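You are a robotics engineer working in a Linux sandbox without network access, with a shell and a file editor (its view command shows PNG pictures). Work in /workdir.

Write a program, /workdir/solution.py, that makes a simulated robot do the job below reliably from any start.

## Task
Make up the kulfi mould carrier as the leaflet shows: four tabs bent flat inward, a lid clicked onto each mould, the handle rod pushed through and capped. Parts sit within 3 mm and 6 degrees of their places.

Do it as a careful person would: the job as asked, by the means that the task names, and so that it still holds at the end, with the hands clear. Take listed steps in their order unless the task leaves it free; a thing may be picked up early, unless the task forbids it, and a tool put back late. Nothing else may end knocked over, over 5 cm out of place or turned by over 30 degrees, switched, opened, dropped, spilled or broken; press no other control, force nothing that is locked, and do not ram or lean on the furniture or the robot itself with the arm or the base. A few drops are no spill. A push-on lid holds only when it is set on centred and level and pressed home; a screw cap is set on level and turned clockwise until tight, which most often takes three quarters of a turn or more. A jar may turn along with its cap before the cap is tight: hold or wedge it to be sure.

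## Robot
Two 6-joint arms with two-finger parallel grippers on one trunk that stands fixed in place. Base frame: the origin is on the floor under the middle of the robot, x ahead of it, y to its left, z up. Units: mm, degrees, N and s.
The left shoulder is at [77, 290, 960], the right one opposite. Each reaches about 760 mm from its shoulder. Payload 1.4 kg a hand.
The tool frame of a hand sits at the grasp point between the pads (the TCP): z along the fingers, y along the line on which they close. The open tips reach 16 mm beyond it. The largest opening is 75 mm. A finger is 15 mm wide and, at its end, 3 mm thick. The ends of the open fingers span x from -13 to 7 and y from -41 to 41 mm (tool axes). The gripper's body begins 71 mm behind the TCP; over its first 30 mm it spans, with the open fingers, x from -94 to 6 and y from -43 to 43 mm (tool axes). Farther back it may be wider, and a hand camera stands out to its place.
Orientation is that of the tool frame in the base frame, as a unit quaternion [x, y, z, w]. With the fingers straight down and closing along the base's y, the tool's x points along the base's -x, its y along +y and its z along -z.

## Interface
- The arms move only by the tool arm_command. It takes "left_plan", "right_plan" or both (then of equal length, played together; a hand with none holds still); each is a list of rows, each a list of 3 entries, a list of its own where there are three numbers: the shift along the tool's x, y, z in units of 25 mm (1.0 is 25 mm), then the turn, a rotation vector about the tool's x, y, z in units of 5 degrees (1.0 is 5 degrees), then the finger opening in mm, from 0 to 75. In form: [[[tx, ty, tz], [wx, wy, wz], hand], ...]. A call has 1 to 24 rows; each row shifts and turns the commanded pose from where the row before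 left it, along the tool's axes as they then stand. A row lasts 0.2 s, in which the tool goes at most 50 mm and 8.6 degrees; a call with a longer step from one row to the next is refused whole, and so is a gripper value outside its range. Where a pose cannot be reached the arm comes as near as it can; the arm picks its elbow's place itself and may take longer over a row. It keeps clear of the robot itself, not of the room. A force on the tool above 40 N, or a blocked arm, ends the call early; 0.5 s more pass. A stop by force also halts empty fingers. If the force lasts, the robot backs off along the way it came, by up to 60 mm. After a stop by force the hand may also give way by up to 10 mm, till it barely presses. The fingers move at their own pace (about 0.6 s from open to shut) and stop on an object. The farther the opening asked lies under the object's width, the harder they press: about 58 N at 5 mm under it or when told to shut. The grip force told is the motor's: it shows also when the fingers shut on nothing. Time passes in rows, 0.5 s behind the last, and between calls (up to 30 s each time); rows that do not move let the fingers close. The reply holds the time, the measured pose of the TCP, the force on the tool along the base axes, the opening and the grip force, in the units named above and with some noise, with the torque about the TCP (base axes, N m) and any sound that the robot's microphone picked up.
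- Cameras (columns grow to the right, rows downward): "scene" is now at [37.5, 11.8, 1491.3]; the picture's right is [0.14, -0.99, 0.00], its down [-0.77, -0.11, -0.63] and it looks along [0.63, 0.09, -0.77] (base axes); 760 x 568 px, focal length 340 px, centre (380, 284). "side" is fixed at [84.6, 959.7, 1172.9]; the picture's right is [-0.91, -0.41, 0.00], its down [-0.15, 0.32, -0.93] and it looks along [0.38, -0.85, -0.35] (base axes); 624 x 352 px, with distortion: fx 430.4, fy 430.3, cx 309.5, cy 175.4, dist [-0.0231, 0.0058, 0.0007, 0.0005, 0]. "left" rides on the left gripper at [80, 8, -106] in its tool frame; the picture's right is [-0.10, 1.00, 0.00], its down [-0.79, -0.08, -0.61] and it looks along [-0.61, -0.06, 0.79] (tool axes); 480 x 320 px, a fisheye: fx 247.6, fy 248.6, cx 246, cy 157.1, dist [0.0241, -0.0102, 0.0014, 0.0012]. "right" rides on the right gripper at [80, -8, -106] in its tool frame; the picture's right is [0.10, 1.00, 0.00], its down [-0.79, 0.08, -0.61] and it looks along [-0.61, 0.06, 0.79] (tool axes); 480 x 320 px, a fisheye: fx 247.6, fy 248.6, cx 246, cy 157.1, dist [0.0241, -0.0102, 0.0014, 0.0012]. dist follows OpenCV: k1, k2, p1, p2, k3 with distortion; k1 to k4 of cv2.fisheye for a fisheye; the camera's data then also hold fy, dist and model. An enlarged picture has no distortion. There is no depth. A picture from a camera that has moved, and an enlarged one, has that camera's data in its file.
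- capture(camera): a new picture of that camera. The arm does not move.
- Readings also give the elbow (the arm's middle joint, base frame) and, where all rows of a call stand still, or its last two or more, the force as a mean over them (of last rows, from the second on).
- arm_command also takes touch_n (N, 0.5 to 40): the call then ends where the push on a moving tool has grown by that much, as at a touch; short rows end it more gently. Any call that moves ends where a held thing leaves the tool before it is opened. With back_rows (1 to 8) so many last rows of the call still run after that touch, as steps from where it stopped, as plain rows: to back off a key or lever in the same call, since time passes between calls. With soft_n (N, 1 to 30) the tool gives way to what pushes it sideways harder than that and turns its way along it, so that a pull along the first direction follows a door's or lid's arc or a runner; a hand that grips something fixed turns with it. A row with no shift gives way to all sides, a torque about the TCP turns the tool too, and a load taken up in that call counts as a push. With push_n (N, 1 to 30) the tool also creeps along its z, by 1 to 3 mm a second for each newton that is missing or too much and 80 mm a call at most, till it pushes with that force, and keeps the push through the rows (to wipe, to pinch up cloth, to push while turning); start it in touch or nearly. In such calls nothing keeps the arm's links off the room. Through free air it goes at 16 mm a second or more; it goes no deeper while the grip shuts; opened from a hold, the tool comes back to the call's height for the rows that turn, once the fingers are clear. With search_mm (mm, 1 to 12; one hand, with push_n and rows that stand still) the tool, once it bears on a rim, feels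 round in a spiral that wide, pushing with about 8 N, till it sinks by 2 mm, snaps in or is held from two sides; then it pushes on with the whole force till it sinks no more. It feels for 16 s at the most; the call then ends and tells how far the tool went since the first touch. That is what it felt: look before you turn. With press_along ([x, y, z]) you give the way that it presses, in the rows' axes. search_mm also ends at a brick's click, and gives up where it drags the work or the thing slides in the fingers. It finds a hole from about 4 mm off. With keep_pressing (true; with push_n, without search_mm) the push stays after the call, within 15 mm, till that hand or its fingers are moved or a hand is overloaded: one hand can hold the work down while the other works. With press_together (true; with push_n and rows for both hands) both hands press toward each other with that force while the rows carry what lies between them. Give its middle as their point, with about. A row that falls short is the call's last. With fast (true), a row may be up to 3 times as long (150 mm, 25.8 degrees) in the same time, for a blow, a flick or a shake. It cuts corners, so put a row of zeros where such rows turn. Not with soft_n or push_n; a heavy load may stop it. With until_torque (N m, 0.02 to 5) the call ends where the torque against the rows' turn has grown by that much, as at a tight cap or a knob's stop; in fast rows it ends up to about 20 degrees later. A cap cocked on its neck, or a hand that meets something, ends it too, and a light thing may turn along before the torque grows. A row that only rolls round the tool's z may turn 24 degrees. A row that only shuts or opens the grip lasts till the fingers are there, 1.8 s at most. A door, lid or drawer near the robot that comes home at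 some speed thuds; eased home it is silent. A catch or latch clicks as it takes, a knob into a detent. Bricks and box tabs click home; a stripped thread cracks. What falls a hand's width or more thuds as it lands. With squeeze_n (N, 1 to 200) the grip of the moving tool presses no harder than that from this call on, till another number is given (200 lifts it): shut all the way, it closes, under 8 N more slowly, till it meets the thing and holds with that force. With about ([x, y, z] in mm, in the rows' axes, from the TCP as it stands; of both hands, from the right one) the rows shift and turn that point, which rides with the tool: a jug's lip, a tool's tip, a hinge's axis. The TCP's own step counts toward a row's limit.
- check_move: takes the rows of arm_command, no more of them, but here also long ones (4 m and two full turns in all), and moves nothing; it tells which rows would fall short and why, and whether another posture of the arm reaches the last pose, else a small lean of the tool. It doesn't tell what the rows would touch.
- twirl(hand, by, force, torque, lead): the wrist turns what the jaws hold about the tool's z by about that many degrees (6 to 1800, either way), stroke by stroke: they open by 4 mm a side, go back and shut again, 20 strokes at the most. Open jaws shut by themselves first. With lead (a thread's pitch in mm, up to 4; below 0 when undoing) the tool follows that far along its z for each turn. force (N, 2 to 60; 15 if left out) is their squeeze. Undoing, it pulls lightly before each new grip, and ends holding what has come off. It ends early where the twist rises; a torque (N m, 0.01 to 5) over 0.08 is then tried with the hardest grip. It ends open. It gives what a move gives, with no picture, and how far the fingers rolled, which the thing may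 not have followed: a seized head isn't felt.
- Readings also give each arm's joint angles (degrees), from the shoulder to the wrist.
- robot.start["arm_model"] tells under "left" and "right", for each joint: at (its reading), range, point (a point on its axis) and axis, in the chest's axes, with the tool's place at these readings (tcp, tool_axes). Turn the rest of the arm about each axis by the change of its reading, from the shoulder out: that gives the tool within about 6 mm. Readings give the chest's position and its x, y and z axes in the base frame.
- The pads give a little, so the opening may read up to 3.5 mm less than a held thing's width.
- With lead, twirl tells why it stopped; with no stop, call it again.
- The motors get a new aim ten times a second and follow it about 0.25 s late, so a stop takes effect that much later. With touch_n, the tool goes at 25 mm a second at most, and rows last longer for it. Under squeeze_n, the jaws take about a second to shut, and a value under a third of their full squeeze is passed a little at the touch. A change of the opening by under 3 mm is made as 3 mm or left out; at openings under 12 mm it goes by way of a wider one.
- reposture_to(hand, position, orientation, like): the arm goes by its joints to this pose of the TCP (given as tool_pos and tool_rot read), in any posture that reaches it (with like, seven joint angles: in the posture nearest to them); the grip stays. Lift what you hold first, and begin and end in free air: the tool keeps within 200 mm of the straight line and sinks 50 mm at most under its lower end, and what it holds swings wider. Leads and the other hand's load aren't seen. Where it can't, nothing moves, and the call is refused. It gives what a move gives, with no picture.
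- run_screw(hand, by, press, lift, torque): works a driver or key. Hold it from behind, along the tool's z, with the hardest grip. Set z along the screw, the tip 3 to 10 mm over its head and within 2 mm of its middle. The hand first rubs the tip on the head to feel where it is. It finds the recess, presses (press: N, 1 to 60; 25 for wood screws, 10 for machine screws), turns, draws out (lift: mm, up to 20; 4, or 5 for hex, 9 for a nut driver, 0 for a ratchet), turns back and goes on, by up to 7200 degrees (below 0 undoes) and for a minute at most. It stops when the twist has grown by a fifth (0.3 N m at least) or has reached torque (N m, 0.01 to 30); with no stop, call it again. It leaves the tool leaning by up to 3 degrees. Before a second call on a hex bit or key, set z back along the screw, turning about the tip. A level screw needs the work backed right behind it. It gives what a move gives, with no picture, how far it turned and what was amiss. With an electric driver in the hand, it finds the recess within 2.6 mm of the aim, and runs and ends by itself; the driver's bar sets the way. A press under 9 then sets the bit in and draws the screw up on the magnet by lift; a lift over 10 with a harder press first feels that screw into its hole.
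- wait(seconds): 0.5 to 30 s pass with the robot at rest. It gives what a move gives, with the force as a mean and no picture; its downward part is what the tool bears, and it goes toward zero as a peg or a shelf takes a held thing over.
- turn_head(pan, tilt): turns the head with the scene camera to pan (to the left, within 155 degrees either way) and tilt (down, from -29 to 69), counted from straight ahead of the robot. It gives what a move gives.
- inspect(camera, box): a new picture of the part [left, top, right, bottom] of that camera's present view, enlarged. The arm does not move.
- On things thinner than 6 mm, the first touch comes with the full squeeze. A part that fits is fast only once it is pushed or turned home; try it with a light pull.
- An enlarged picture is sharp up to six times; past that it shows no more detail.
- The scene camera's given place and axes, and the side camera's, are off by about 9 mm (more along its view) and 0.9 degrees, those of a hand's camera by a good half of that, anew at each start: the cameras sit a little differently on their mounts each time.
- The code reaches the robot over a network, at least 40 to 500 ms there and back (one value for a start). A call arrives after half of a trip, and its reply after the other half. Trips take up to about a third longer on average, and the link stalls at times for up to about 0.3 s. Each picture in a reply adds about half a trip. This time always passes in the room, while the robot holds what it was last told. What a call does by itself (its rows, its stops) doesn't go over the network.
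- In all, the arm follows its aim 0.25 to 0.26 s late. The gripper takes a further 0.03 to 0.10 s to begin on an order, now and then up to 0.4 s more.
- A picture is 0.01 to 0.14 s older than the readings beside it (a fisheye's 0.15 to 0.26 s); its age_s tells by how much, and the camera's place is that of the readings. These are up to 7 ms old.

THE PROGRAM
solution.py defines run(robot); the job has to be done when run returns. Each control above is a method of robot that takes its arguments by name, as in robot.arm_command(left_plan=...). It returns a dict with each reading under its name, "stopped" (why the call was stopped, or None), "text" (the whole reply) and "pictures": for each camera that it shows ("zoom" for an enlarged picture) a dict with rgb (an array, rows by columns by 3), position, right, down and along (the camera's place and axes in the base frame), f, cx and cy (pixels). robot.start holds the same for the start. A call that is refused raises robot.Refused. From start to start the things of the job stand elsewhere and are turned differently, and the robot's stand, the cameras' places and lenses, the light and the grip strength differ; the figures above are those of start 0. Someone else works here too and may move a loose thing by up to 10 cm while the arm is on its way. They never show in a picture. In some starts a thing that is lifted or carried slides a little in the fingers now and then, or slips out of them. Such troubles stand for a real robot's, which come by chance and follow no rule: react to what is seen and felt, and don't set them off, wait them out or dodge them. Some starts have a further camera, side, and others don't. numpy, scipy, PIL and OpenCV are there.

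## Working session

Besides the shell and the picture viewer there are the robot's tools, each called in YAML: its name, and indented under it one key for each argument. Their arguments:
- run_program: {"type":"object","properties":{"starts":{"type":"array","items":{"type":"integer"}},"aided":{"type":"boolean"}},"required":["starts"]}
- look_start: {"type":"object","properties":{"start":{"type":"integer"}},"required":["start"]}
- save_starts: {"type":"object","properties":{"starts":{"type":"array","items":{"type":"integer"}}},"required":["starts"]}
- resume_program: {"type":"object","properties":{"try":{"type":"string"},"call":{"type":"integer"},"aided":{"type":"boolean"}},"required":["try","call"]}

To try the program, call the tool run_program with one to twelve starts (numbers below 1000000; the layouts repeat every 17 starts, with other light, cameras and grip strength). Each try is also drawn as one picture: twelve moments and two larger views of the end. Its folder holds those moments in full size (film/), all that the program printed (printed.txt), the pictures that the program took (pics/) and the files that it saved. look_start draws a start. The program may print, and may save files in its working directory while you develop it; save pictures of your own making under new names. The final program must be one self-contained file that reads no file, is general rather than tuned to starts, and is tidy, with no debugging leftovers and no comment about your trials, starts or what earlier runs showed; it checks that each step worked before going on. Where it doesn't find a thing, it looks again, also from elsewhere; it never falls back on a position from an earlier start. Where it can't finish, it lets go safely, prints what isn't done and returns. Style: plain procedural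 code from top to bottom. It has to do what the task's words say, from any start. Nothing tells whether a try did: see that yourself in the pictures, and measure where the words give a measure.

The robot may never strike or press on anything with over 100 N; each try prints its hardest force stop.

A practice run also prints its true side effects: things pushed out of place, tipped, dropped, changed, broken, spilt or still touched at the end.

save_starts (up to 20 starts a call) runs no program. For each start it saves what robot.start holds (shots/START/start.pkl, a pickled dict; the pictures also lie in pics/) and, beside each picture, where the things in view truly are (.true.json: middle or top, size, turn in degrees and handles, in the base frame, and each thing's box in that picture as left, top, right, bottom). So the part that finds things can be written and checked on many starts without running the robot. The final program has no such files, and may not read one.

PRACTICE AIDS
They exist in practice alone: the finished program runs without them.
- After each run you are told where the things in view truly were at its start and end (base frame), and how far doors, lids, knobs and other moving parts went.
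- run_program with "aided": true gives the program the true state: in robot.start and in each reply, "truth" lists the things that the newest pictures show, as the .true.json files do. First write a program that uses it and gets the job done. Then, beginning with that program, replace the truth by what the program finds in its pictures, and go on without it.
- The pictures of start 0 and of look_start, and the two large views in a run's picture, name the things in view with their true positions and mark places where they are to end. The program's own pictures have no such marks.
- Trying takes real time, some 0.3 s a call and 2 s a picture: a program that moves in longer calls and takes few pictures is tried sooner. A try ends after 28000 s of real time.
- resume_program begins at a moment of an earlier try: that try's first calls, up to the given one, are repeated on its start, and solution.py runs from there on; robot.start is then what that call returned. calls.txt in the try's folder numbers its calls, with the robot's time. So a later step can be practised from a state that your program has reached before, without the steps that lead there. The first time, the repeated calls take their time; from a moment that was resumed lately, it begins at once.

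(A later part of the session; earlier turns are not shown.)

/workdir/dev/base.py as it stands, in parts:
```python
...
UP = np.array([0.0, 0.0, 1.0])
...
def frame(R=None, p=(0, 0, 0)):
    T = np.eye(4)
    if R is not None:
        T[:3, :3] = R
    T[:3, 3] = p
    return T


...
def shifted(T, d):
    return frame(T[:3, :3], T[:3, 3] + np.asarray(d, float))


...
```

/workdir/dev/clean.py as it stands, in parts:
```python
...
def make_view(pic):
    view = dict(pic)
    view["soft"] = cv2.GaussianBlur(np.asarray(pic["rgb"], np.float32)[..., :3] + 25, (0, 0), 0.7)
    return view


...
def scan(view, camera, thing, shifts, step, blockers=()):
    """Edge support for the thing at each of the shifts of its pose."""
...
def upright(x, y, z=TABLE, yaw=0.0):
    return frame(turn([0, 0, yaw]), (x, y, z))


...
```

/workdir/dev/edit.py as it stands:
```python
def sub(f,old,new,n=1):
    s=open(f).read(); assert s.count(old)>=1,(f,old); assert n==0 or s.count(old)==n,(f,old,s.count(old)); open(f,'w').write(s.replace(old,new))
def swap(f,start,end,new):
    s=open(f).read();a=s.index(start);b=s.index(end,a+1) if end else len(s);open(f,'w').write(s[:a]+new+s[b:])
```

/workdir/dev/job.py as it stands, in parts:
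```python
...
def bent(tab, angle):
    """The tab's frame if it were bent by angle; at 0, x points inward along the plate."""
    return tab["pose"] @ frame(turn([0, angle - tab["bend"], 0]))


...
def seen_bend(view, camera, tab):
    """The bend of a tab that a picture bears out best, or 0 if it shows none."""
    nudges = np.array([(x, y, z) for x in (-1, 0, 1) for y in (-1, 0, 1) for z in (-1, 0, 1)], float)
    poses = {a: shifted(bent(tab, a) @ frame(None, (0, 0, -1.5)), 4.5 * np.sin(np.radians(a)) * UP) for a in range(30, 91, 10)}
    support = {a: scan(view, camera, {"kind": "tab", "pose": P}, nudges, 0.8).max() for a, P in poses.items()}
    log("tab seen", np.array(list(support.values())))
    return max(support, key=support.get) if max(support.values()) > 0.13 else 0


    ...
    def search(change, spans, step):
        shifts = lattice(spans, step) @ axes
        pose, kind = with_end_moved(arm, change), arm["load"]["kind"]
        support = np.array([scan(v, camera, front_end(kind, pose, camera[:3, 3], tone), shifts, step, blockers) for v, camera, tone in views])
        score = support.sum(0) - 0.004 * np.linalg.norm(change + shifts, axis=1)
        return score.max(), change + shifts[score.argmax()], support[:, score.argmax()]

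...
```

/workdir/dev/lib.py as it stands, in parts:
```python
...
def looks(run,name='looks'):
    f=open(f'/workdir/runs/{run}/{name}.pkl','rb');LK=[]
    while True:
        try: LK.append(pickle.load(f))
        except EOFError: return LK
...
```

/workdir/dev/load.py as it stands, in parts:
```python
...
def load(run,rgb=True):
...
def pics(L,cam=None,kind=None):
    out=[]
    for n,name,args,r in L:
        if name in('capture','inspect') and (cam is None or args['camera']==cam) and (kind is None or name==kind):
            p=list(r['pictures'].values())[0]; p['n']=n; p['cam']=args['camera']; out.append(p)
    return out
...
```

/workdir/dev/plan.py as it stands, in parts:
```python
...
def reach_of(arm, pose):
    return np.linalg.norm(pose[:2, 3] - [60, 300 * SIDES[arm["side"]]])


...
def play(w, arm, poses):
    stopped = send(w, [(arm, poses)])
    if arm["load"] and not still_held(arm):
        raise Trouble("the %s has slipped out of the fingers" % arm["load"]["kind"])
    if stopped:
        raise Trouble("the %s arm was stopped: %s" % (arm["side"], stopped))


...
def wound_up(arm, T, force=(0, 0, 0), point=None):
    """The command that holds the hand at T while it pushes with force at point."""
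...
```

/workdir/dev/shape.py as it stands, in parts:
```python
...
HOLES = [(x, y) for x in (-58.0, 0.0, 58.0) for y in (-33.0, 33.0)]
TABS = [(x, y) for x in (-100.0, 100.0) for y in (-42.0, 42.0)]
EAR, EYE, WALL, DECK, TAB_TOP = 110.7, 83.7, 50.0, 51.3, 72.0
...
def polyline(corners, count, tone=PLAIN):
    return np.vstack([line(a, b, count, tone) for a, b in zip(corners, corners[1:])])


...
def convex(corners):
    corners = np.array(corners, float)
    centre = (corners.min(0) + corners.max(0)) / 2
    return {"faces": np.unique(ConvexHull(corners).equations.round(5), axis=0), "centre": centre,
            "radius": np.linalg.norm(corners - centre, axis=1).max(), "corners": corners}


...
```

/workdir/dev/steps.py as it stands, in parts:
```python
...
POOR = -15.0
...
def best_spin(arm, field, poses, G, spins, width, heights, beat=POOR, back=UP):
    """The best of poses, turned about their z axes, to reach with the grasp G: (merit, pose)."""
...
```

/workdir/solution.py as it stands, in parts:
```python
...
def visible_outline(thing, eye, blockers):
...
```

```bash
cd /workdir/dev; sed -i 's/^rows=\[\]/import lib; lib.edge_field=edge_field\nrows=[]/' t76.py; python t76.py 0.0001 1 | head -14; python t76.py 0.0003 1 | head -14
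```

```text
299 flat; weakest:
040_start210 313 -100.0 42.0 [0.06 0.02 0.03 0.02 0.02 0.02 0.15]
040_start210 419 -100.0 -42.0 [0.02 0.03 0.03 0.02 0.02 0.04 0.16]
040_start210 256 -100.0 42.0 [0.01 0.04 0.04 0.05 0.07 0.07 0.17]
040_start210 201 -100.0 42.0 [0.03 0.04 0.02 0.06 0.05 0.04 0.18]
040_start210 201 -100.0 -42.0 [0.02 0.01 0.01 0.02 0.03 0.05 0.18]
040_start210 419 -100.0 42.0 [0.04 0.04 0.05 0.06 0.06 0.06 0.19]
040_start210 313 -100.0 -42.0 [0.04 0.04 0.02 0.01 0.03 0.06 0.21]
040_start210 256 -100.0 -42.0 [0.03 0.01 0.02 0.02 0.03 0.06 0.22]
chance [0.02 0.07 0.08 0.08]
others
033_start51 224 -100.0 42.0 [ 0.54  0.73  0.16 -0.04 -0.18 -0.14 -0.09]
033_start53 165 -100.0 42.0 [0.18 0.36 0.86 0.73 0.28 0.18 0.06]
033_start55 208 100.0 -42.0 [ 0.4   0.88  0.51  0.15 -0.01 -0.04 -0.11]
299 flat; weakest:
040_start210 313 -100.0 42.0 [0.03 0.01 0.01 0.01 0.01 0.01 0.12]
040_start210 256 -100.0 42.0 [0.01 0.02 0.02 0.03 0.04 0.03 0.12]
040_start210 419 -100.0 -42.0 [0.01 0.01 0.01 0.01 0.01 0.03 0.13]
040_start210 201 -100.0 42.0 [0.01 0.01 0.01 0.03 0.02 0.03 0.13]
040_start210 419 -100.0 42.0 [0.01 0.01 0.02 0.03 0.03 0.03 0.13]
040_start210 201 -100.0 -42.0 [0.02 0.   0.   0.01 0.01 0.03 0.15]
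040_start210 313 -100.0 -42.0 [0.02 0.02 0.01 0.   0.02 0.04 0.17]
040_start210 256 -100.0 -42.0 [0.02 0.   0.01 0.01 0.02 0.04 0.17]
chance [0.01 0.03 0.03 0.04]
others
033_start51 224 -100.0 42.0 [ 0.5   0.7   0.17 -0.04 -0.14 -0.11 -0.08]
033_start53 165 -100.0 42.0 [0.16 0.34 0.8  0.68 0.23 0.13 0.03]
033_start55 208 100.0 -42.0 [ 0.38  0.84  0.49  0.13 -0.01 -0.03 -0.09]
```

```bash
cd /workdir/dev; sed -n 218,264p job.py; cat > t77.py <<'E'
from lib import *
import re
nudges = np.array([(x, y, z) for x in (-1, 0, 1) for y in (-1, 0, 1) for z in (-1, 0, 1)], float)
def sup(v,cam,P):
    out=[]
    for x,y in TABS:
        tab={'kind':'tab','bend':0,'pose':P@upright(x,y,-1,0 if x<0 else 180)}
        poses = {a: shifted(bent(tab, a) @ frame(None, (0, 0, -1.5)), 4.5 * np.sin(np.radians(a)) * UP) for a in range(0, 91, 10)}
        out.append(np.array([scan(v, cam, {"kind": "tab", "pose": Q}, nudges, 0.8).max() for Q in poses.values()]))
    return out
U=[]
for run in sorted(glob.glob('/workdir/runs/03[3679]_start*')):
    tw=[int(m[1]) for m in (re.match(r'\[(\d+)\] twist ',l) for l in open(run+'/notes.txt')) if m]
    if not tw or not os.path.exists(run+'/heads.pkl'): continue
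    H=[h for h in looks(os.path.basename(run),'heads') if h[0]<=tw[0]][-1]
    P={p['n']:p for p in pics(load(run,False),'scene','inspect')}
    p=dict(P[H[0]]);p['rgb']=np.array(Image.open(p['file']).convert('RGB'))
    plate=[t for t in H[2] if t['kind']=='plate'][0]
    for k,s in enumerate(sup(make_view(p),H[1],plate['pose'])): U.append((os.path.basename(run),p['file'][-12:],k,s))
print(len(U),'upright; argmax histogram',np.bincount([u[3].argmax() for u in U],minlength=10))
for u in sorted(U,key=lambda u:-u[3][9])[:8]: print(u)
print('argmax>=80');[print(u) for u in U if u[3].argmax()>=8]
F=[]
for run,n,p,cam,P in pickle.load(open('tabs.pkl','rb')):
    p=dict(p);p['rgb']=np.array(Image.open(p['file']).convert('RGB'))
    for k,s in enumerate(sup(make_view(p),cam,P)):
        if s[3:].argmax()==6: F.append((run,n,k,s))
print(len(F),'flat; argmax histogram',np.bincount([u[3].argmax() for u in F],minlength=10))
[print(u) for u in F if u[3].argmax()<9]
E
python t77.py
```

```text
def feel_for_slots(w, arm, T, along):
    """Lowers the plate onto the tabs and rubs it to and fro till they come through its slots."""
    top = shifted(T, 17 * UP)
    bear(w, arm, [wound_up(arm, top)], 3)
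    for side in (0, 4, -4, 8, -8):
        if short_of(arm, T) > 15:
            bear(w, arm, [wound_up(arm, shifted(top, side * along), -3 * UP)], 2)
            log("sweep", side, difference(hand_pose(arm), T))
    return short_of(arm, T) <= 15


def fit_plate(w):
    arm, pan, plate = w["arms"]["left"], one(w, "pan"), one(w, "plate")
    if carrier_built(w):
        return
    plan = plan_carry(w, arm, plate, [shifted(pan["pose"], DECK * UP)], [pan])
    if plan["merit"] <= POOR:
        raise Trouble("no way to take the plate")
    if gap(plan["goal"], pan["pose"])[1] > 90:
        pan["pose"] = spun(pan["pose"], 180)
    take(w, plan)
    head_look(w, [(pan, STANDING)])
    if pan["match"] < 0.6:
        raise Trouble("the pan is not where it was")
    travel(w, arm, shifted(hand_for(arm, pan["pose"]), (DECK + 42) * UP))
    look(w, arm)
    for _ in range(4):
        arrive(w, arm, shifted(hand_for(arm, pan["pose"]), (DECK + 30) * UP), 2.0, 3.0)
        head_look(w, [(plate, [4, 4, 0.7, 2, 2, 3]), (pan, [0.5, 0.5, 0.05, 0.01, 0.01, 0.3])])
        if min(plate["match"], pan["match"]) < 0.55:
            raise Trouble("the plate is not over the pan")
        arm["hold"] = inv(hand_pose(arm)) @ plate["pose"]
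        T = shifted(hand_for(arm, pan["pose"]), DECK * UP)
        arrive(w, arm, shifted(T, 26 * UP), 0.5, 2.0)
        if feel_for_slots(w, arm, T, pan["pose"][:3, 0]):
            break
        bear(w, arm, [wound_up(arm, shifted(T, 33 * UP))], 6)
    else:
        raise Trouble("the plate does not go over the tabs")
    bear(w, arm, [wound_up(arm, T), wound_up(arm, T, -4 * UP)], 4)
    log("home", difference(hand_pose(arm), T))
    let_go(w, arm, shifted(pan["pose"], DECK * UP))
    head_look(w, [(plate, [3, 3, 5, 2, 2, 2]), (pan, ON_TABLE)])
    miss = difference(plate["pose"], shifted(pan["pose"], DECK * UP))
    if plate["match"] < 0.6 or np.linalg.norm(miss[:3]) > 5 or np.linalg.norm(miss[3:]) > 2:
        raise Trouble("the plate does not lie flat on the pan")
    join_plate(w)
192 upright; argmax histogram [173   2   9   1   2   1   2   0   2   0]
('033_start58', '105_zoom.png', 2, array([0.83, 0.13, 0.05, 0.09, 0.14, 0.25, 0.31, 0.33, 0.34, 0.31], dtype=float32))
('039_start126', '114_zoom.png', 2, array([0.56, 0.2 , 0.04, 0.12, 0.15, 0.26, 0.31, 0.31, 0.31, 0.29], dtype=float32))
('036_start91', '120_zoom.png', 2, array([0.51, 0.11, 0.01, 0.05, 0.09, 0.14, 0.27, 0.33, 0.31, 0.26], dtype=float32))
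('039_start122', '124_zoom.png', 2, array([-0.04, -0.01,  0.03,  0.07,  0.08,  0.17,  0.4 ,  0.4 ,  0.34,  0.26], dtype=float32))
('033_start59', '177_zoom.png', 3, array([ 0.01,  0.01,  0.16,  0.08, -0.  ,  0.19,  0.29,  0.3 ,  0.3 ,  0.24], dtype=float32))
('033_start65', '119_zoom.png', 3, array([-0.04,  0.25,  0.06,  0.08,  0.1 ,  0.21,  0.31,  0.27,  0.24,  0.19], dtype=float32))
('039_start125', '126_zoom.png', 2, array([ 0.67,  0.3 ,  0.  , -0.05, -0.07, -0.06, -0.03,  0.04,  0.17,  0.17], dtype=float32))
('037_start108', '126_zoom.png', 2, array([ 0.56,  0.39, -0.04, -0.11, -0.12,  0.01,  0.15,  0.17,  0.17,  0.15], dtype=float32))
argmax>=80
('033_start54', '130_zoom.png', 2, array([0.  , 0.  , 0.  , 0.01, 0.01, 0.01, 0.01, 0.02, 0.05, 0.04], dtype=float32))
('033_start59', '177_zoom.png', 3, array([ 0.01,  0.01,  0.16,  0.08, -0.  ,  0.19,  0.29,  0.3 ,  0.3 ,  0.24], dtype=float32))
299 flat; argmax histogram [ 32   1   5   0   0   0   0   0   0 261]
('033_start52', 197, 3, array([0.33, 0.07, 0.02, 0.01, 0.02, 0.05, 0.08, 0.12, 0.23, 0.31], dtype=float32))
('033_start54', 194, 1, array([0.08, 0.2 , 0.25, 0.09, 0.01, 0.02, 0.02, 0.03, 0.07, 0.25], dtype=float32))
('033_start54', 194, 2, array([ 0.33,  0.1 ,  0.  , -0.  , -0.  ,  0.  ,  0.01,  0.02,  0.05,  0.23], dtype=float32))
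('033_start54', 194, 3, array([0.27, 0.14, 0.03, 0.01, 0.  , 0.  , 0.  , 0.01, 0.03, 0.15], dtype=float32))
('033_start56', 274, 2, array([ 0.35,  0.08,  0.  ,  0.  ,  0.  , -0.  ,  0.01,  0.03,  0.08,  0.28], dtype=float32))
('033_start56', 286, 2, array([ 0.35,  0.09,  0.  , -0.  ,  0.01, -0.  ,  0.  ,  0.03,  0.08,  0.28], dtype=float32))
('033_start56', 286, 3, array([0.3 , 0.11, 0.02, 0.01, 0.  , 0.  , 0.  , 0.01, 0.03, 0.16], dtype=float32))
('033_start59', 243, 2, array([ 0.34,  0.07,  0.  ,  0.  , -0.  ,  0.01,  0.02,  0.03,  0.05,  0.22], dtype=float32))
('033_start59', 243, 3, array([0.29, 0.07, 0.  , 0.02, 0.  , 0.  , 0.01, 0.01, 0.04, 0.22], dtype=float32))
('033_start65', 192, 3, array([0.3 , 0.1 , 0.03, 0.03, 0.02, 0.03, 0.04, 0.07, 0.15, 0.26], dtype=float32))
('033_start65', 202, 3, array([0.3 , 0.1 , 0.03, 0.03, 0.02, 0.03, 0.04, 0.07, 0.15, 0.26], dtype=float32))
('036_start91', 190, 2, array([ 0.33,  0.09, -0.  , -0.  ,  0.  ,  0.  ,  0.01,  0.03,  0.05,  0.2 ], dtype=float32))
('036_start91', 200, 2, array([ 0.33,  0.09, -0.  , -0.  ,  0.  ,  0.  ,  0.01,  0.03,  0.06,  0.22], dtype=float32))
('036_start91', 210, 2, array([ 0.33,  0.09, -0.  ,  0.  ,  0.  ,  0.  ,  0.01,  0.03,  0.06,  0.22], dtype=float32))
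('036_start91', 221, 2, array([ 0.33,  0.09, -0.  , -0.  ,  0.  ,  0.  ,  0.01,  0.04,  0.09,  0.28], dtype=float32))
('037_start106', 195, 2, array([ 0.35,  0.14,  0.01,  0.  ,  0.  , -0.  ,  0.01,  0.05,  0.08,  0.29], dtype=float32))
('037_start110', 235, 2, array([ 0.37,  0.03, -0.  ,  0.  ,  0.04,  0.07,  0.11,  0.16,  0.26,  0.3 ], dtype=float32))
('037_start116', 239, 1, array([0.06, 0.24, 0.32, 0.14, 0.03, 0.01, 0.01, 0.01, 0.08, 0.3 ], dtype=float32))
('037_start116', 239, 2, array([0.34, 0.05, 0.  , 0.  , 0.  , 0.  , 0.01, 0.03, 0.06, 0.25], dtype=float32))
('037_start116', 239, 3, array([0.3 , 0.07, 0.01, 0.01, 0.  , 0.  , 0.01, 0.01, 0.03, 0.14], dtype=float32))
('039_start120', 200, 0, array([ 0.05,  0.19,  0.38,  0.23,  0.03, -0.01, -0.02, -0.02,  0.1 ,  0.35], dtype=float32))
('039_start120', 200, 1, array([ 0.06,  0.23,  0.35,  0.22,  0.05,  0.01,  0.  , -0.01,  0.09,  0.31], dtype=float32))
('039_start120', 200, 3, array([0.24, 0.04, 0.01, 0.01, 0.01, 0.01, 0.01, 0.02, 0.06, 0.2 ], dtype=float32))
('039_start122', 202, 0, array([0.05, 0.17, 0.23, 0.04, 0.  , 0.  , 0.01, 0.05, 0.05, 0.2 ], dtype=float32))
('039_start122', 202, 2, array([ 0.37,  0.12, -0.  , -0.  ,  0.01,  0.  ,  0.01,  0.03,  0.04,  0.19], dtype=float32))
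('039_start122', 202, 3, array([ 0.31,  0.14,  0.01, -0.  ,  0.  ,  0.  ,  0.  ,  0.01,  0.02,  0.14], dtype=float32))
('039_start126', 200, 3, array([0.31, 0.17, 0.04, 0.03, 0.02, 0.03, 0.03, 0.06, 0.13, 0.27], dtype=float32))
('039_start128', 254, 3, array([0.34, 0.14, 0.02, 0.01, 0.04, 0.06, 0.09, 0.14, 0.25, 0.33], dtype=float32))
('039_start131', 229, 1, array([0.12, 0.31, 0.29, 0.12, 0.02, 0.  , 0.01, 0.01, 0.06, 0.25], dtype=float32))
('039_start135', 181, 0, array([ 0.36,  0.22,  0.04, -0.  , -0.  ,  0.01,  0.01,  0.04,  0.11,  0.34], dtype=float32))
('040_start201', 211, 0, array([0.28, 0.06, 0.02, 0.04, 0.04, 0.  , 0.01, 0.02, 0.05, 0.22], dtype=float32))
('040_start201', 211, 1, array([ 0.33,  0.03, -0.01,  0.  ,  0.  ,  0.01,  0.01,  0.03,  0.06,  0.29], dtype=float32))
('040_start210', 201, 0, array([0.12, 0.01, 0.02, 0.01, 0.  , 0.  , 0.  , 0.01, 0.02, 0.12], dtype=float32))
('040_start210', 201, 1, array([0.17, 0.01, 0.  , 0.01, 0.  , 0.  , 0.01, 0.01, 0.01, 0.08], dtype=float32))
('040_start210', 256, 1, array([ 0.16,  0.  , -0.  ,  0.01,  0.01,  0.01,  0.01,  0.02,  0.02,  0.08], dtype=float32))
('040_start210', 313, 1, array([ 0.16, -0.  ,  0.  ,  0.01,  0.  ,  0.  ,  0.01,  0.01,  0.01,  0.08], dtype=float32))
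('040_start210', 419, 0, array([0.11, 0.01, 0.01, 0.01, 0.01, 0.  , 0.  , 0.01, 0.02, 0.09], dtype=float32))
('040_start210', 419, 1, array([0.16, 0.  , 0.  , 0.  , 0.  , 0.01, 0.01, 0.01, 0.01, 0.08], dtype=float32))
```

```bash
cd /workdir/dev; sed -i '/^print(len(U)/,$d' t77.py; cat >> t77.py <<'E'
for th in (0.13,0.08,0.06,0.05,0.04):
    print(th,np.bincount([ (u[3][3:].argmax()+3 if u[3][3:].max()>th else 0) for u in U],minlength=10))
for u in U:
    if u[3][3:].argmax()==6 and u[3][9]>0.04: print(u)
E
python t77.py
```

```text
0.13 [130   0   0  46   4   2   2   2   6   0]
0.08 [87  0  0 87  4  2  2  4  6  0]
0.06 [74  0  0 97  5  3  3  4  6  0]
0.05 [68  0  0 99  5  5  3  4  7  1]
0.04 [ 65   0   0 102   5   5   3   4   7   1]
('037_start108', '126_zoom.png', 3, array([ 0.52,  0.07,  0.22,  0.04, -0.09, -0.11, -0.06,  0.03,  0.05,  0.06], dtype=float32))
```

```bash
cd /workdir/dev; python - <<'E'
from edit import *
sub('job.py','''    return max(support, key=support.get) if max(support.values()) > 0.13 else 0
''','''    angle = max(support, key=support.get)
    return angle if support[angle] > (0.06 if angle == 90 else 0.13) else 0
''')
sub('job.py','''    """The bend of a tab that a picture bears out best, or 0 if it shows none."""''','''    """The bend of a tab that a picture bears out best, or 0 if it shows none. A flat tab stands out least from the plate."""''')
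E
grep -n "TROUBLE" ../runs/039_start130/notes.txt ../runs/039_start120/notes.txt | cut -c1-170; sed -n '/^def enter(/,/^def bear(/p' plan.py; sed -n '/^def look(/,/^def arm_body/p' steps.py; sed -n '/^def take(/,/^def standing_at/p' steps.py
```

```text
../runs/039_start130/notes.txt:157:[495] TROUBLE a lid does not go onto its mould ['wrapped', 'press_lids', 'press_lid']
../runs/039_start130/notes.txt:226:[661] TROUBLE a lid does not go onto its mould ['wrapped', 'press_lids', 'press_lid']
../runs/039_start130/notes.txt:301:[779] TROUBLE the left arm was stopped: out of reach ['wrapped', 'push_rod', 'let_go', 'draw_back', 'glide', 'play']
../runs/039_start120/notes.txt:157:[461] TROUBLE a lid does not go onto its mould ['wrapped', 'press_lids', 'press_lid']
../runs/039_start120/notes.txt:189:[525] TROUBLE the lid is not where it was ['wrapped', 'press_lids', 'press_lid', 'take', 'take', 'hover_over']
def enter(w, arm, T, stops, back=UP):
    """Takes the hand toward T in short steps, to each of stops mm short of it. Returns whether it got through."""
    arrive(w, arm, shifted(T, stops[0] * back), 0.7, 2.5, 6.0, back)
    slack = (arm["aim"] - arm["read"])[:3, 3] @ back
    for stop in stops[1:]:
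        glide(w, arm, shifted(T, stop * back), 3.0)
        if short_of(arm, T, back) > stop + 4 and slack - (arm["aim"] - arm["read"])[:3, 3] @ back > 9:
            return False
    return short_of(arm, T, back) < stops[-2]


def wound_up(arm, T, force=(0, 0, 0), point=None):
    """The command that holds the hand at T while it pushes with force at point."""
    q = joints_to(arm, T, -1.5)
    if q is None:
        raise Trouble("a pose is out of the %s arm's reach" % arm["side"])
    here = link_frames(arm["side"], q)[-1]
    spot = apply(inv(T), T[:3, 3] if point is None else point)
    slopes = np.array([apply(link_frames(arm["side"], q + 0.01 * e)[-1], spot) - apply(here, spot) for e in np.eye(6)]) / np.radians(0.01)
    return link_frames(arm["side"], q + arm["hang"] + np.degrees(slopes @ np.asarray(force, float) / 1000 / STIFFNESS))[-1]


def bear(w, arm, aims, step=5.0):
def look(w, arm, focus=()):
    view = hand_view(w, arm)
    if arm["load"]:
        arm["load"]["in sight"] = fit_load(arm, [view]) > 0.4 or HANDLING[arm["load"]["kind"]][0] > 5
        if not still_held(arm):
            raise Trouble("the %s has slipped out of the fingers" % arm["load"]["kind"])
    place_hand(arm, [view], w["things"], focus)
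    return view


def arm_body(arm):
def take(w, plan):
    """Looks at a thing from above it, grips it and lifts it a little."""
    arm, thing, G = plan["arm"], plan["thing"], plan["grasp"]
    size, come, _, hover = HANDLING[thing["kind"]]
    thing.update(pose=plan["pose"], tried=thing.get("tried", []) + [(arm["side"], G)])
    hover_over(w, arm, thing, shifted(thing["pose"] @ G, hover * UP), come)
    T = thing["pose"] @ G
    arrive(w, arm, shifted(T, 22 * UP), 1.5, 4.0)
    arrive(w, arm, T, 2.5 if thing["kind"] == "lid" else 1.0, 1.0, 6.0)
    grip(w, arm, 0)
    if abs(arm["width"] - size + 1) > 3.5:
        grip(w, arm, come)
        raise Trouble("the fingers missed the %s" % thing["kind"])
    hold = inv(hand_pose(arm)) @ thing["pose"]
    hold = swung(hold, (0, 0, 8), np.degrees(np.cross(hold[:3, :3] @ G[:3, 1], (0, 1, 0))))
    hold[1, 3] = inv(G)[1, 3]
    drop(w, thing)
    arm["load"], arm["hold"], thing["home"], thing["in sight"] = thing, hold, thing["pose"], True
    draw_back(w, arm, thing.pop("lift", hover - 5) * UP)


def hand_for(arm, pose):
    return pose @ inv(arm["hold"])


def let_go(w, arm, pose, back=UP):
    """Opens the fingers on a thing that has come to rest at pose, and draws back clear of it."""
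    thing = arm["load"]
    thing.update(pose=pose, doubt=6, awkward=False, unseen=0)
    arm["load"] = None
    w["things"].append(thing)
    relax(w, arm)
    grip(w, arm, HANDLING[thing["kind"]][2])
    arm["hover"] = None
    draw_back(w, arm, HANDLING[thing["kind"]][3] * back)


def standing_at(arm, goal):
```

```bash
cd /workdir/dev; sed -n 128,232p ../runs/039_start130/notes.txt | cut -c1-150
```

```text
[420] load lid 0.89 [ 0.37  0.4  -0.34 -0.13 -1.22 -0.01]
[420] look l 0.94/149 [-0.44  0.35 -0.29  0.08 -0.09 -0.1 ] | plate 0.84/146 [ 1.3   1.62  0.01  0.    0.02 -0.53]
[428] bear in [ 0.84  2.78 -7.55]
[430] felt round [ 0.81  2.85 -7.66]
[432] load lid 0.91 [ 0.05  0.06 -0.16  0.   -0.61 -0.  ]
[432] look l 0.88/152 [-0.05  0.76 -0.94  0.34 -0.05 -0.01] | plate 0.92/148 [-0.4  -0.14  0.07 -0.04  0.01 -0.02]
[438] bear in [-0.08  1.43  0.11]
[439] pulse 1
[440] TEXT heard: snap
[440] lid pressed True [-0.17  0.5  -1.35  0.1  -0.21  0.26]
[443] TAKE left lid [361. 421. 760.] tilt 10 merit 7.0 [364. 154. 839.]
[446] look l 0.83/103 [ 0.33 -1.94  1.01 -0.27 -0.08 -0.09] | lid 0.61/54 [-0.15  1.29 -0.   -0.    0.    0.  ]
[446] glare 0.63 [-0.12  1.24 -0.  ]
[453] load lid 0.85 [ 0.96  0.33  0.05 -0.24 -1.23 -0.01]
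[453] look l 0.71/21 [-0.04 -0.03  0.09  0.02 -0.03 -0.02] | plate 0.80/115 [-0.33 -0.88 -0.   -0.01  0.    0.18]
[461] bear in [ 0.38  1.82 -8.04]
[463] felt round [ 0.04  0.96 -8.01]
[465] load lid 0.96 [ 0.59  0.12 -0.79 -0.15 -1.12 -0.01]
[465] look l 0.80/5 [ 0.35  0.19 -0.23  0.11 -0.1   0.03] | plate 0.83/113 [ 0.17  0.16  0.03 -0.02  0.01 -0.43]
[471] bear in [ 0.22  4.66 -6.78]
[473] felt round [-0.83  0.8  -7.08]
[475] load lid 0.91 [ 0.32  0.07 -0.38 -0.11 -0.39 -0.  ]
[475] look l 0.00/0 [ 0.15  0.28 -0.05  0.2  -0.07  0.  ] | plate 0.90/113 [-0.88  0.72 -0.01 -0.03  0.01  0.15]
[482] bear in [-2.09  4.07 -7.21]
[484] felt round [-1.7   2.81 -7.05]
[486] load lid 0.91 [ 0.33 -0.03 -0.28 -0.15 -0.53 -0.  ]
[486] look l 0.75/4 [ 0.31  0.28  0.15  0.16 -0.09  0.03] | plate 0.88/104 [ 1.19 -0.21 -0.02 -0.03  0.01 -0.23]
[492] bear in [-0.51  3.98 -6.97]
[494] felt round [-1.23  4.55 -7.05]
[495] TROUBLE a lid does not go onto its mould ['wrapped', 'press_lids', 'press_lid']
[499] load lid 0.87 [ 1.02 -0.23 -0.54 -0.13 -3.05 -0.09]
[499] look l 0.90/94 [-0.09 -1.41  0.39 -0.18 -0.02 -0.08]
[501] set down [ 0.48  2.46 -1.19  0.41 -0.16  0.26]
[509] head | plate 0.91/228 [ 0.37 -1.56 -0.29  0.03  0.03  0.55]
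[509] seat lid True 1.00/54 [-1.46 -1.21 -0.01]
[509] seat mould True 1.00/40 [-1.66 -0.14  0.01]
[509] seat mould True 1.00/40 [ 0.31 -1.85  0.01]
[509] seat mould True 1.00/40 [-1.33  0.36  0.01]
[509] seat mould True 1.00/40 [-1.69 -1.13  0.01]
[509] seat mould True 1.00/40 [-1.78 -0.06  0.01]
[509] surveyed {} []
[510] CHECKPOINT surveyagain 866.10_196.4_205.3
[510] TAKE right lid [ 358. -228.  760.] tilt 30 merit 6.3 [364. 152. 838.]
[513] look r 0.84/349 [ 0.36  1.08  1.39  0.16 -0.1   0.07] | lid 0.52/54 [-0.19 -1.16  0.    0.   -0.   -0.  ]
[513] glare 0.85 [-0.   -1.12  0.  ]
[521] load lid 0.93 [ 0.6   0.76  0.   -0.28 -1.17 -0.01]
[521] look r 0.74/76 [-0.18 -1.69 -1.29 -0.18  0.05  0.05] | plate 0.87/82 [-1.27 -1.68  0.02 -0.    0.   -0.21]
[525] bear in [-3.03 -1.58 -7.98]
[527] felt round [-3.49 -1.41 -7.71]
[529] load lid 0.93 [ 0.03  0.01 -0.21  0.04 -0.05 -0.  ]
[529] look r 0.72/78 [-0.24 -0.48 -1.6  -0.21  0.08  0.  ] | plate 0.85/85 [-0.59  1.86  0.07  0.01  0.    0.1 ]
[537] bear in [-2.   -2.94 -7.62]
[539] felt round [-2.02 -2.01 -7.64]
[541] load lid 0.98 [-0.    0.12  0.09  0.01  0.16 -0.  ]
[541] look r 0.62/78 [-0.16 -0.39 -1.34 -0.2   0.06 -0.  ] | plate 0.85/82 [-0.05  0.76  0.06  0.01  0.   -0.22]
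[548] bear in [-1.05  0.76 -0.08]
[549] pulse 1
[550] TEXT heard: snap
[550] lid pressed True [-0.44 -0.08 -0.97 -0.08  0.15 -0.29]
[553] TAKE left lid [ 380. -145.  760.] tilt 20 merit 7.0 [431.  98. 838.]
[559] look l 0.99/181 [ 0.38  1.04 -1.38  0.29 -0.07  0.01] | lid 0.87/54 [ 0.05 -0.89  0.   -0.   -0.   -0.  ]
[565] load lid 0.88 [ 1.99  0.29  1.97 -0.34 -1.93 -0.03]
[565] look l 0.97/87 [ 0.22  0.36 -0.39  0.11 -0.04  0.03] | plate 0.96/81 [ 2.09  0.27  0.03 -0.01 -0.01  0.27]
[571] bear in [-3.99  2.3  -7.51]
[573] felt round [-2.53  2.98 -7.08]
[575] load lid 0.91 [-0.19  0.13  0.31 -0.22 -1.96 -0.02]
[575] look l 0.97/80 [ 0.54  0.48 -0.4   0.09 -0.06  0.09] | plate 0.85/93 [ 1.2  -0.68  0.04 -0.01 -0.   -0.09]
[581] bear in [ 0.86  0.74 -1.09]
[582] pulse 1
[583] TEXT heard: snap
[583] lid pressed True [-1.42  1.02 -0.55  0.55  0.23  0.01]
[586] TAKE right lid [ 460. -234.  760.] tilt 20 merit 7.1 [437.  39. 838.]
[590] look r 0.86/127 [ 0.18 -0.05  0.24  0.04 -0.03 -0.04] | lid 0.56/54 [-0.31 -0.45  0.   -0.    0.   -0.  ]
[590] glare 0.72 [-0.11 -0.42  0.  ]
[598] load lid 0.91 [ 0.42  0.49  1.04  0.1  -1.13  0.  ]
[598] look r 0.79/183 [ 0.04  0.15 -1.13 -0.24 -0.08  0.06] | plate 0.87/139 [-1.64  0.16  0.13  0.03  0.    0.59]
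[604] bear in [ 0.41 -0.13 -0.39]
[605] pulse 1
[606] TEXT heard: snap
[606] lid pressed True [-1.05  1.47 -0.07 -0.19  0.22  0.21]
[609] TAKE left lid [360. 423. 760.] tilt 20 merit 7.1 [366.  94. 839.]
[614] look l 0.87/120 [ 0.43 -0.74  1.49 -0.14 -0.17 -0.01] | lid 0.76/54 [-0.07  1.3  -0.   -0.    0.    0.  ]
[622] load lid 0.91 [ 0.54  0.41  0.16 -0.11 -1.1  -0.01]
[622] look l 0.94/94 [ 0.03 -0.64  0.35 -0.08 -0.08 -0.08] | plate 0.89/115 [ 0.05  0.85  0.04 -0.   -0.    0.12]
[629] bear in [-2.99  2.89 -7.79]
[631] felt round [-1.78  0.69 -7.22]
[633] load lid 0.77 [-0.13  0.06 -0.22 -0.33  1.25 -0.01]
[633] look l 0.95/92 [ 0.56 -0.09  0.05 -0.06 -0.08  0.05] | plate 0.89/132 [-1.74 -0.1   0.08 -0.01 -0.01 -0.53]
[638] bear in [-5.01  3.16 -7.46]
[640] felt round [-6.28  3.49 -7.52]
[642] load lid 0.81 [-0.03  0.04  0.1   0.   -0.28  0.  ]
[642] look l 0.97/93 [ 0.57  0.19  0.22 -0.07 -0.09  0.09] | plate 0.85/105 [ 1.91 -1.54  0.04  0.   -0.01  0.16]
[647] bear in [-5.13  3.11 -7.35]
[649] felt round [-5.92  2.8  -6.69]
[651] load lid 0.81 [ 0.25 -0.02 -0.11  0.03 -0.43  0.  ]
[651] look l 0.96/92 [ 0.54  0.19  0.16  0.   -0.08  0.07] | plate 0.89/131 [-0.42  0.01  0.03 -0.01 -0.   -0.17]
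[658] bear in [-6.58  1.62 -6.6 ]
[660] felt round [-6.3   1.59 -6.61]
[661] TROUBLE a lid does not go onto its mould ['wrapped', 'press_lids', 'press_lid']
[665] load lid 0.79 [-0.27  0.03  0.74 -0.09 -0.81 -0.  ]
[665] look l 0.89/114 [-0.48 -1.49  0.   -0.2   0.03 -0.08]
[666] set down [ 0.17 -1.1  -0.3  -0.31 -0.03  0.04]
[674] head | plate 0.89/210 [ 0.66  0.43 -0.33  0.01  0.03  0.09]
[674] seat lid True 1.00/52 [ 0.69 -1.4  -0.01]
[674] seat lid True 1.00/54 [-0.77 -0.68 -0.01]
```

```bash
cd /workdir/dev; python final.py >/dev/null; awk 'length>136{print FILENAME":"FNR": "$0}' base.py shape.py see.py survey.py arm.py plan.py steps.py job.py main.py | grep -v "log(" ; grep -n -i "#" clean.py | grep -v -- "-------" | cut -c1-170; grep -n -i -w "trial\|trials\|start\|starts\|runs\|earlier\|debug\|truth" clean.py | cut -c1-140
```

```text
shape.py:94:             "stand": np.vstack([polyline([(x + a, b, 16) for a, b in ((-7, -55), (7, -55), (7, 55), (-7, 55), (-7, -55))], 7) for x in (-29, 29)]),
arm.py:106:         support = sum(scan(view, tried, t, shifts, far / 8, blockers) * min(len(visible_outline(t, tried[:3, 3], blockers)), 120) for t in marks)
arm.py:124:     start = rough_camera(views[0], expected, marks + [t for t, _ in focus], blockers[-1:], far) if far and (marks or focus) else expected
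plan.py:117:     return [(arm, [blend(a, b, (k + 1) / n) for (a, b), n in zip(some, counts) for k in range(n)]) for (arm, _), some in zip(moves, steps)]
plan.py:219:         left = [part for part, most in ((way - (way @ back) * back, across), ((way @ back) * back, along)) if np.linalg.norm(part) > ease * most]
plan.py:255:     slopes = np.array([apply(link_frames(arm["side"], q + 0.01 * e)[-1], spot) - apply(here, spot) for e in np.eye(6)]) / np.radians(0.01)
plan.py:273:     play(w, arm, [wound_up(arm, shifted(rest, r * (np.cos(a) * u + np.sin(a) * np.cross(back, u))), -1.5 * back, point) for r, a in turns])
plan.py:379:     corners = [raised(arm, P, top, radius) for P in (start, T) for top, radius in lifts if top > P[2, 3] + 10 or reach_of(arm, P) > radius]
steps.py:70:     links = [convex(np.vstack([a[:3] + cube, b[:3] + cube])) for a, b in ((balls[0], balls[3]), (balls[3], balls[7]), (balls[7], balls[11]))]
steps.py:101:     return COUNTS[kind] - len(all_of(w, kind)) - sum(arm["load"] is not None and arm["load"]["kind"] == kind for arm in w["arms"].values())
steps.py:250:     """The best way for an arm to take a thing and bring it to one of goals, from the side of back. Grasps that have failed cost more."""
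steps.py:261:             put, goal = best_spin(arm, there, goals, G, spins, leave + 2, heights, best["merit"] + cost, back) if goals and take > POOR else (take, None)
job.py:10:     parts = [("pan", (0, 0, 0)), ("plate", (0, 0, DECK))] + [(kind, (x, y, z)) for x, y in HOLES for kind, z in (("mould", 2), ("lid", 79))]
job.py:46:     """A way to draw a lid nearer that lies too far off to be gripped. The shut fingers reach over its far rim if they lie on their side."""
job.py:430:     spread, reaches = ([0.3, 1.5, 6, 0.5, 0.1, 0.1], (8, 6, 4, 3, 2, 1)) if level else ([2, 2, 0.1, 0.01, 0.01, 0.01], (4, 3, 2, 1.5, 1))
job.py:483:             return any(plan_carry(w, arm, {"kind": kind, "pose": P}, [goal], under)["merit"] > max(plan["merit"] + 2, -4) for arm in arms)
job.py:563:     for azimuth, distance, tilt in [(a, d, t) for a in np.roll((45, 35, 55, 25, 65), -w["blind"]) for d in (250, 290, 330) for t in (70, 60)]:
job.py:639:         support = np.array([scan(v, camera, front_end(kind, pose, camera[:3, 3], tone), shifts, step, blockers) for v, camera, tone in views])
job.py:643:     rough = max((search(k * 12 * axes[1], (min(far, 12), min(far, 6), 6), 1.2) for k in range(-(far // 12), far // 12 + 1)), key=lambda r: r[0])
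job.py:741:     aloft = [swung(T, T[:3, 3], 22 * np.cross(axis, UP))] + [shifted(T, d) for d in ((0, 0, 90), (-90, 0, 60), (60, 0, 80), (80, 0, 40))]
609:# An arm's errors: base (6), joint zeros (6), camera mount (6), play of the joints (6).
1351:# For each kind: its width in the fingers, the opening to come with, the opening to let go with, the height to hover at.
397:    first, starts, x = camera, [t["pose"] for t, _ in loose], np.zeros(size)
402:            good, seen, R = 0, 0, starts[k][:3, :3]
427:            thing["pose"] = starts[k] @ moved(np.eye(4), x[6 + 6 * k:12 + 6 * k])
615:def new_arm(side, start):
616:    pose = read_pose(start, side)
619:    return {"side": side, "aim": pose, "read": pose, "grip": 75.0, "width": start[side + "_width"], "load": None,
620:            "mount": inv(pose) @ camera_pose(start["pictures"][side]), "errors": errors, "spread": np.diag(ERROR_SPREAD ** 2),
622:            "hover": None, "calibrated": False, "lens": start["pictures"][side]}
728:    start = rough_camera(views[0], expected, marks + [t for t, _ in focus], blockers[-1:], far) if far and (marks or focus) else expecte
729:    blockers[-1]["pose"] = start @ inv(expected) @ blockers[-1]["pose"]
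731:    return (*adjust(views, start, spread, loose + focus, blockers, reaches), marks, [t for t, _ in focus])
1142:    start = hand_pose(arm)
1164:    corners = [raised(arm, P, top, radius) for P in (start, T) for top, radius in lifts if top > P[2, 3] + 10 or reach_of(arm, P) > rad
1346:    return {"robot": robot, "things": [], "heard": "", "blind": 0, "arms": {side: new_arm(side, robot.start) for side in SIDES}}
2088:    """A picture that is dark where a view differs from an earlier one of the same scene."""
```

```bash
cd /workdir/dev; python - <<'E'
from edit import *
sub('shape.py','''np.vstack([polyline([(x + a, b, 16) for a, b in ((-7, -55), (7, -55), (7, 55), (-7, 55), (-7, -55))], 7) for x in (-29, 29)]),''',
'''np.vstack([polyline([(x + a, b, 16) for a, b in ((-7, -55), (7, -55), (7, 55), (-7, 55), (-7, -55))], 7)
                                for x in (-29, 29)]),''')
sub('arm.py','''min(len(visible_outline(t, tried[:3, 3], blockers)), 120) for t in marks)''','''min(len(visible_outline(t, tried[:3, 3], blockers)), 120)
                      for t in marks)''')
sub('plan.py','''((way @ back) * back, along)) if np.linalg.norm(part) > ease * most]''','''((way @ back) * back, along))
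                if np.linalg.norm(part) > ease * most]''')
sub('plan.py','''    play(w, arm, [wound_up(arm, shifted(rest, r * (np.cos(a) * u + np.sin(a) * np.cross(back, u))), -1.5 * back, point) for r, a in turns])''',
'''    spiral = [shifted(rest, r * (np.cos(a) * u + np.sin(a) * np.cross(back, u))) for r, a in turns]
    play(w, arm, [wound_up(arm, P, -1.5 * back, point) for P in spiral])''')
sub('plan.py','''for top, radius in lifts if top > P[2, 3] + 10 or reach_of(arm, P) > radius]''','''for top, radius in lifts
               if top > P[2, 3] + 10 or reach_of(arm, P) > radius]''')
sub('steps.py','''    links = [convex(np.vstack([a[:3] + cube, b[:3] + cube])) for a, b in ((balls[0], balls[3]), (balls[3], balls[7]), (balls[7], balls[11]))]''',
'''    links = [convex(np.vstack([balls[a][:3] + cube, balls[b][:3] + cube])) for a, b in ((0, 3), (3, 7), (7, 11))]''')
sub('steps.py','''            put, goal = best_spin(arm, there, goals, G, spins, leave + 2, heights, best["merit"] + cost, back) if goals and take > POOR else (take, None)
''','''            put, goal = take, None
            if goals and take > POOR:
                put, goal = best_spin(arm, there, goals, G, spins, leave + 2, heights, best["merit"] + cost, back)
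''')
sub('job.py','''    parts = [("pan", (0, 0, 0)), ("plate", (0, 0, DECK))] + [(kind, (x, y, z)) for x, y in HOLES for kind, z in (("mould", 2), ("lid", 79))]''',
'''    parts = [("pan", (0, 0, 0)), ("plate", (0, 0, DECK))]
    parts += [(kind, (x, y, z)) for x, y in HOLES for kind, z in (("mould", 2), ("lid", 79))]''')
sub('job.py','''    for azimuth, distance, tilt in [(a, d, t) for a in np.roll((45, 35, 55, 25, 65), -w["blind"]) for d in (250, 290, 330) for t in (70, 60)]:''',
'''    azimuths = np.roll((45, 35, 55, 25, 65), -w["blind"])
    for azimuth, distance, tilt in [(a, d, t) for a in azimuths for d in (250, 290, 330) for t in (70, 60)]:''')
sub('job.py','''shifts, step, blockers) for v, camera, tone in views])''','''shifts, step, blockers)
                            for v, camera, tone in views])''')
sub('job.py','''    rough = max((search(k * 12 * axes[1], (min(far, 12), min(far, 6), 6), 1.2) for k in range(-(far // 12), far // 12 + 1)), key=lambda r: r[0])''',
'''    strips = range(-(far // 12), far // 12 + 1)
    rough = max((search(k * 12 * axes[1], (min(far, 12), min(far, 6), 6), 1.2) for k in strips), key=lambda r: r[0])''')
E
sed -n 93,95p shape.py; python final.py /workdir/solution.py | tail -1; cp /workdir/solution.py old/041.py; diff old/040.py old/041.py | grep -c '^[<>]'; timeout 300 python dry.py 1 2>&1 | tail -4
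```

```text
OUTLINES = {"plate": plate_outline(), "block": block_outline(), "tab": tab_outline(),
            "stand": np.vstack([polyline([(x + a, b, 16) for a, b in ((-7, -55), (7, -55), (7, 55), (-7, 55), (-7, -55))], 7)
                                for x in (-29, 29)]),
2468 lines; longest 140 ; over 140: 0
38
  File "/workdir/dev/job.py", line 323, in twist_tab
    log("twisted", difference(hand_pose(arm), bent(tab, plan["twist"]) @ G), arm["force"])
                                                                             ~~~^^^^^^^^^
KeyError: 'force'
```

```bash
cd /workdir/dev; grep -n 'arm\["force"\]' base.py shape.py see.py survey.py arm.py plan.py steps.py job.py main.py | cut -c1-100; sed -i '/^ *log(/s/arm\["force"\]/arm.get("force")/' job.py; timeout 500 python dry.py 1 2>&1 | tail -3 | cut -c1-200; python final.py /workdir/solution.py | tail -1; cmp /workdir/solution.py old/041.py
```

```text
job.py:80:    log("borne", way_to(arm, poses[0]), arm["force"])
job.py:82:    log("drawn", way_to(arm, poses[-1]), arm["force"])
job.py:323:    log("twisted", difference(hand_pose(arm), bent(tab, plan["twist"]) @ G), arm["force"]
job.py:357:    log("pressed", difference(hand_pose(arm), T), arm["force"], snapped)
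job.py:714:        log("before eye", way_to(arm, line_up()[0]), arm["force"])
job.py:719:        log("eye", way_to(arm, line_up()[0]), arm["force"])
job.py:754:        log("along", way_to(arm, along(short)), arm["force"])
1 21s 2868 Rlid10/8>(335,-320) Rmou30/6>(355,-400) Rlid10/7>(415,-80) Lpan15/9>(400,160) | Lpla15/8 | Lt6.1 Lp7.2 Lt8.8 Lp8.2 Lt6.9 Rp7.0 Lt8.3 Lp7.2 | Lmou20/6 Rmou40/5 Rmou40/5 Rmou30/6 Lmou55/0 Rmo
2468 lines; longest 140 ; over 140: 0
```

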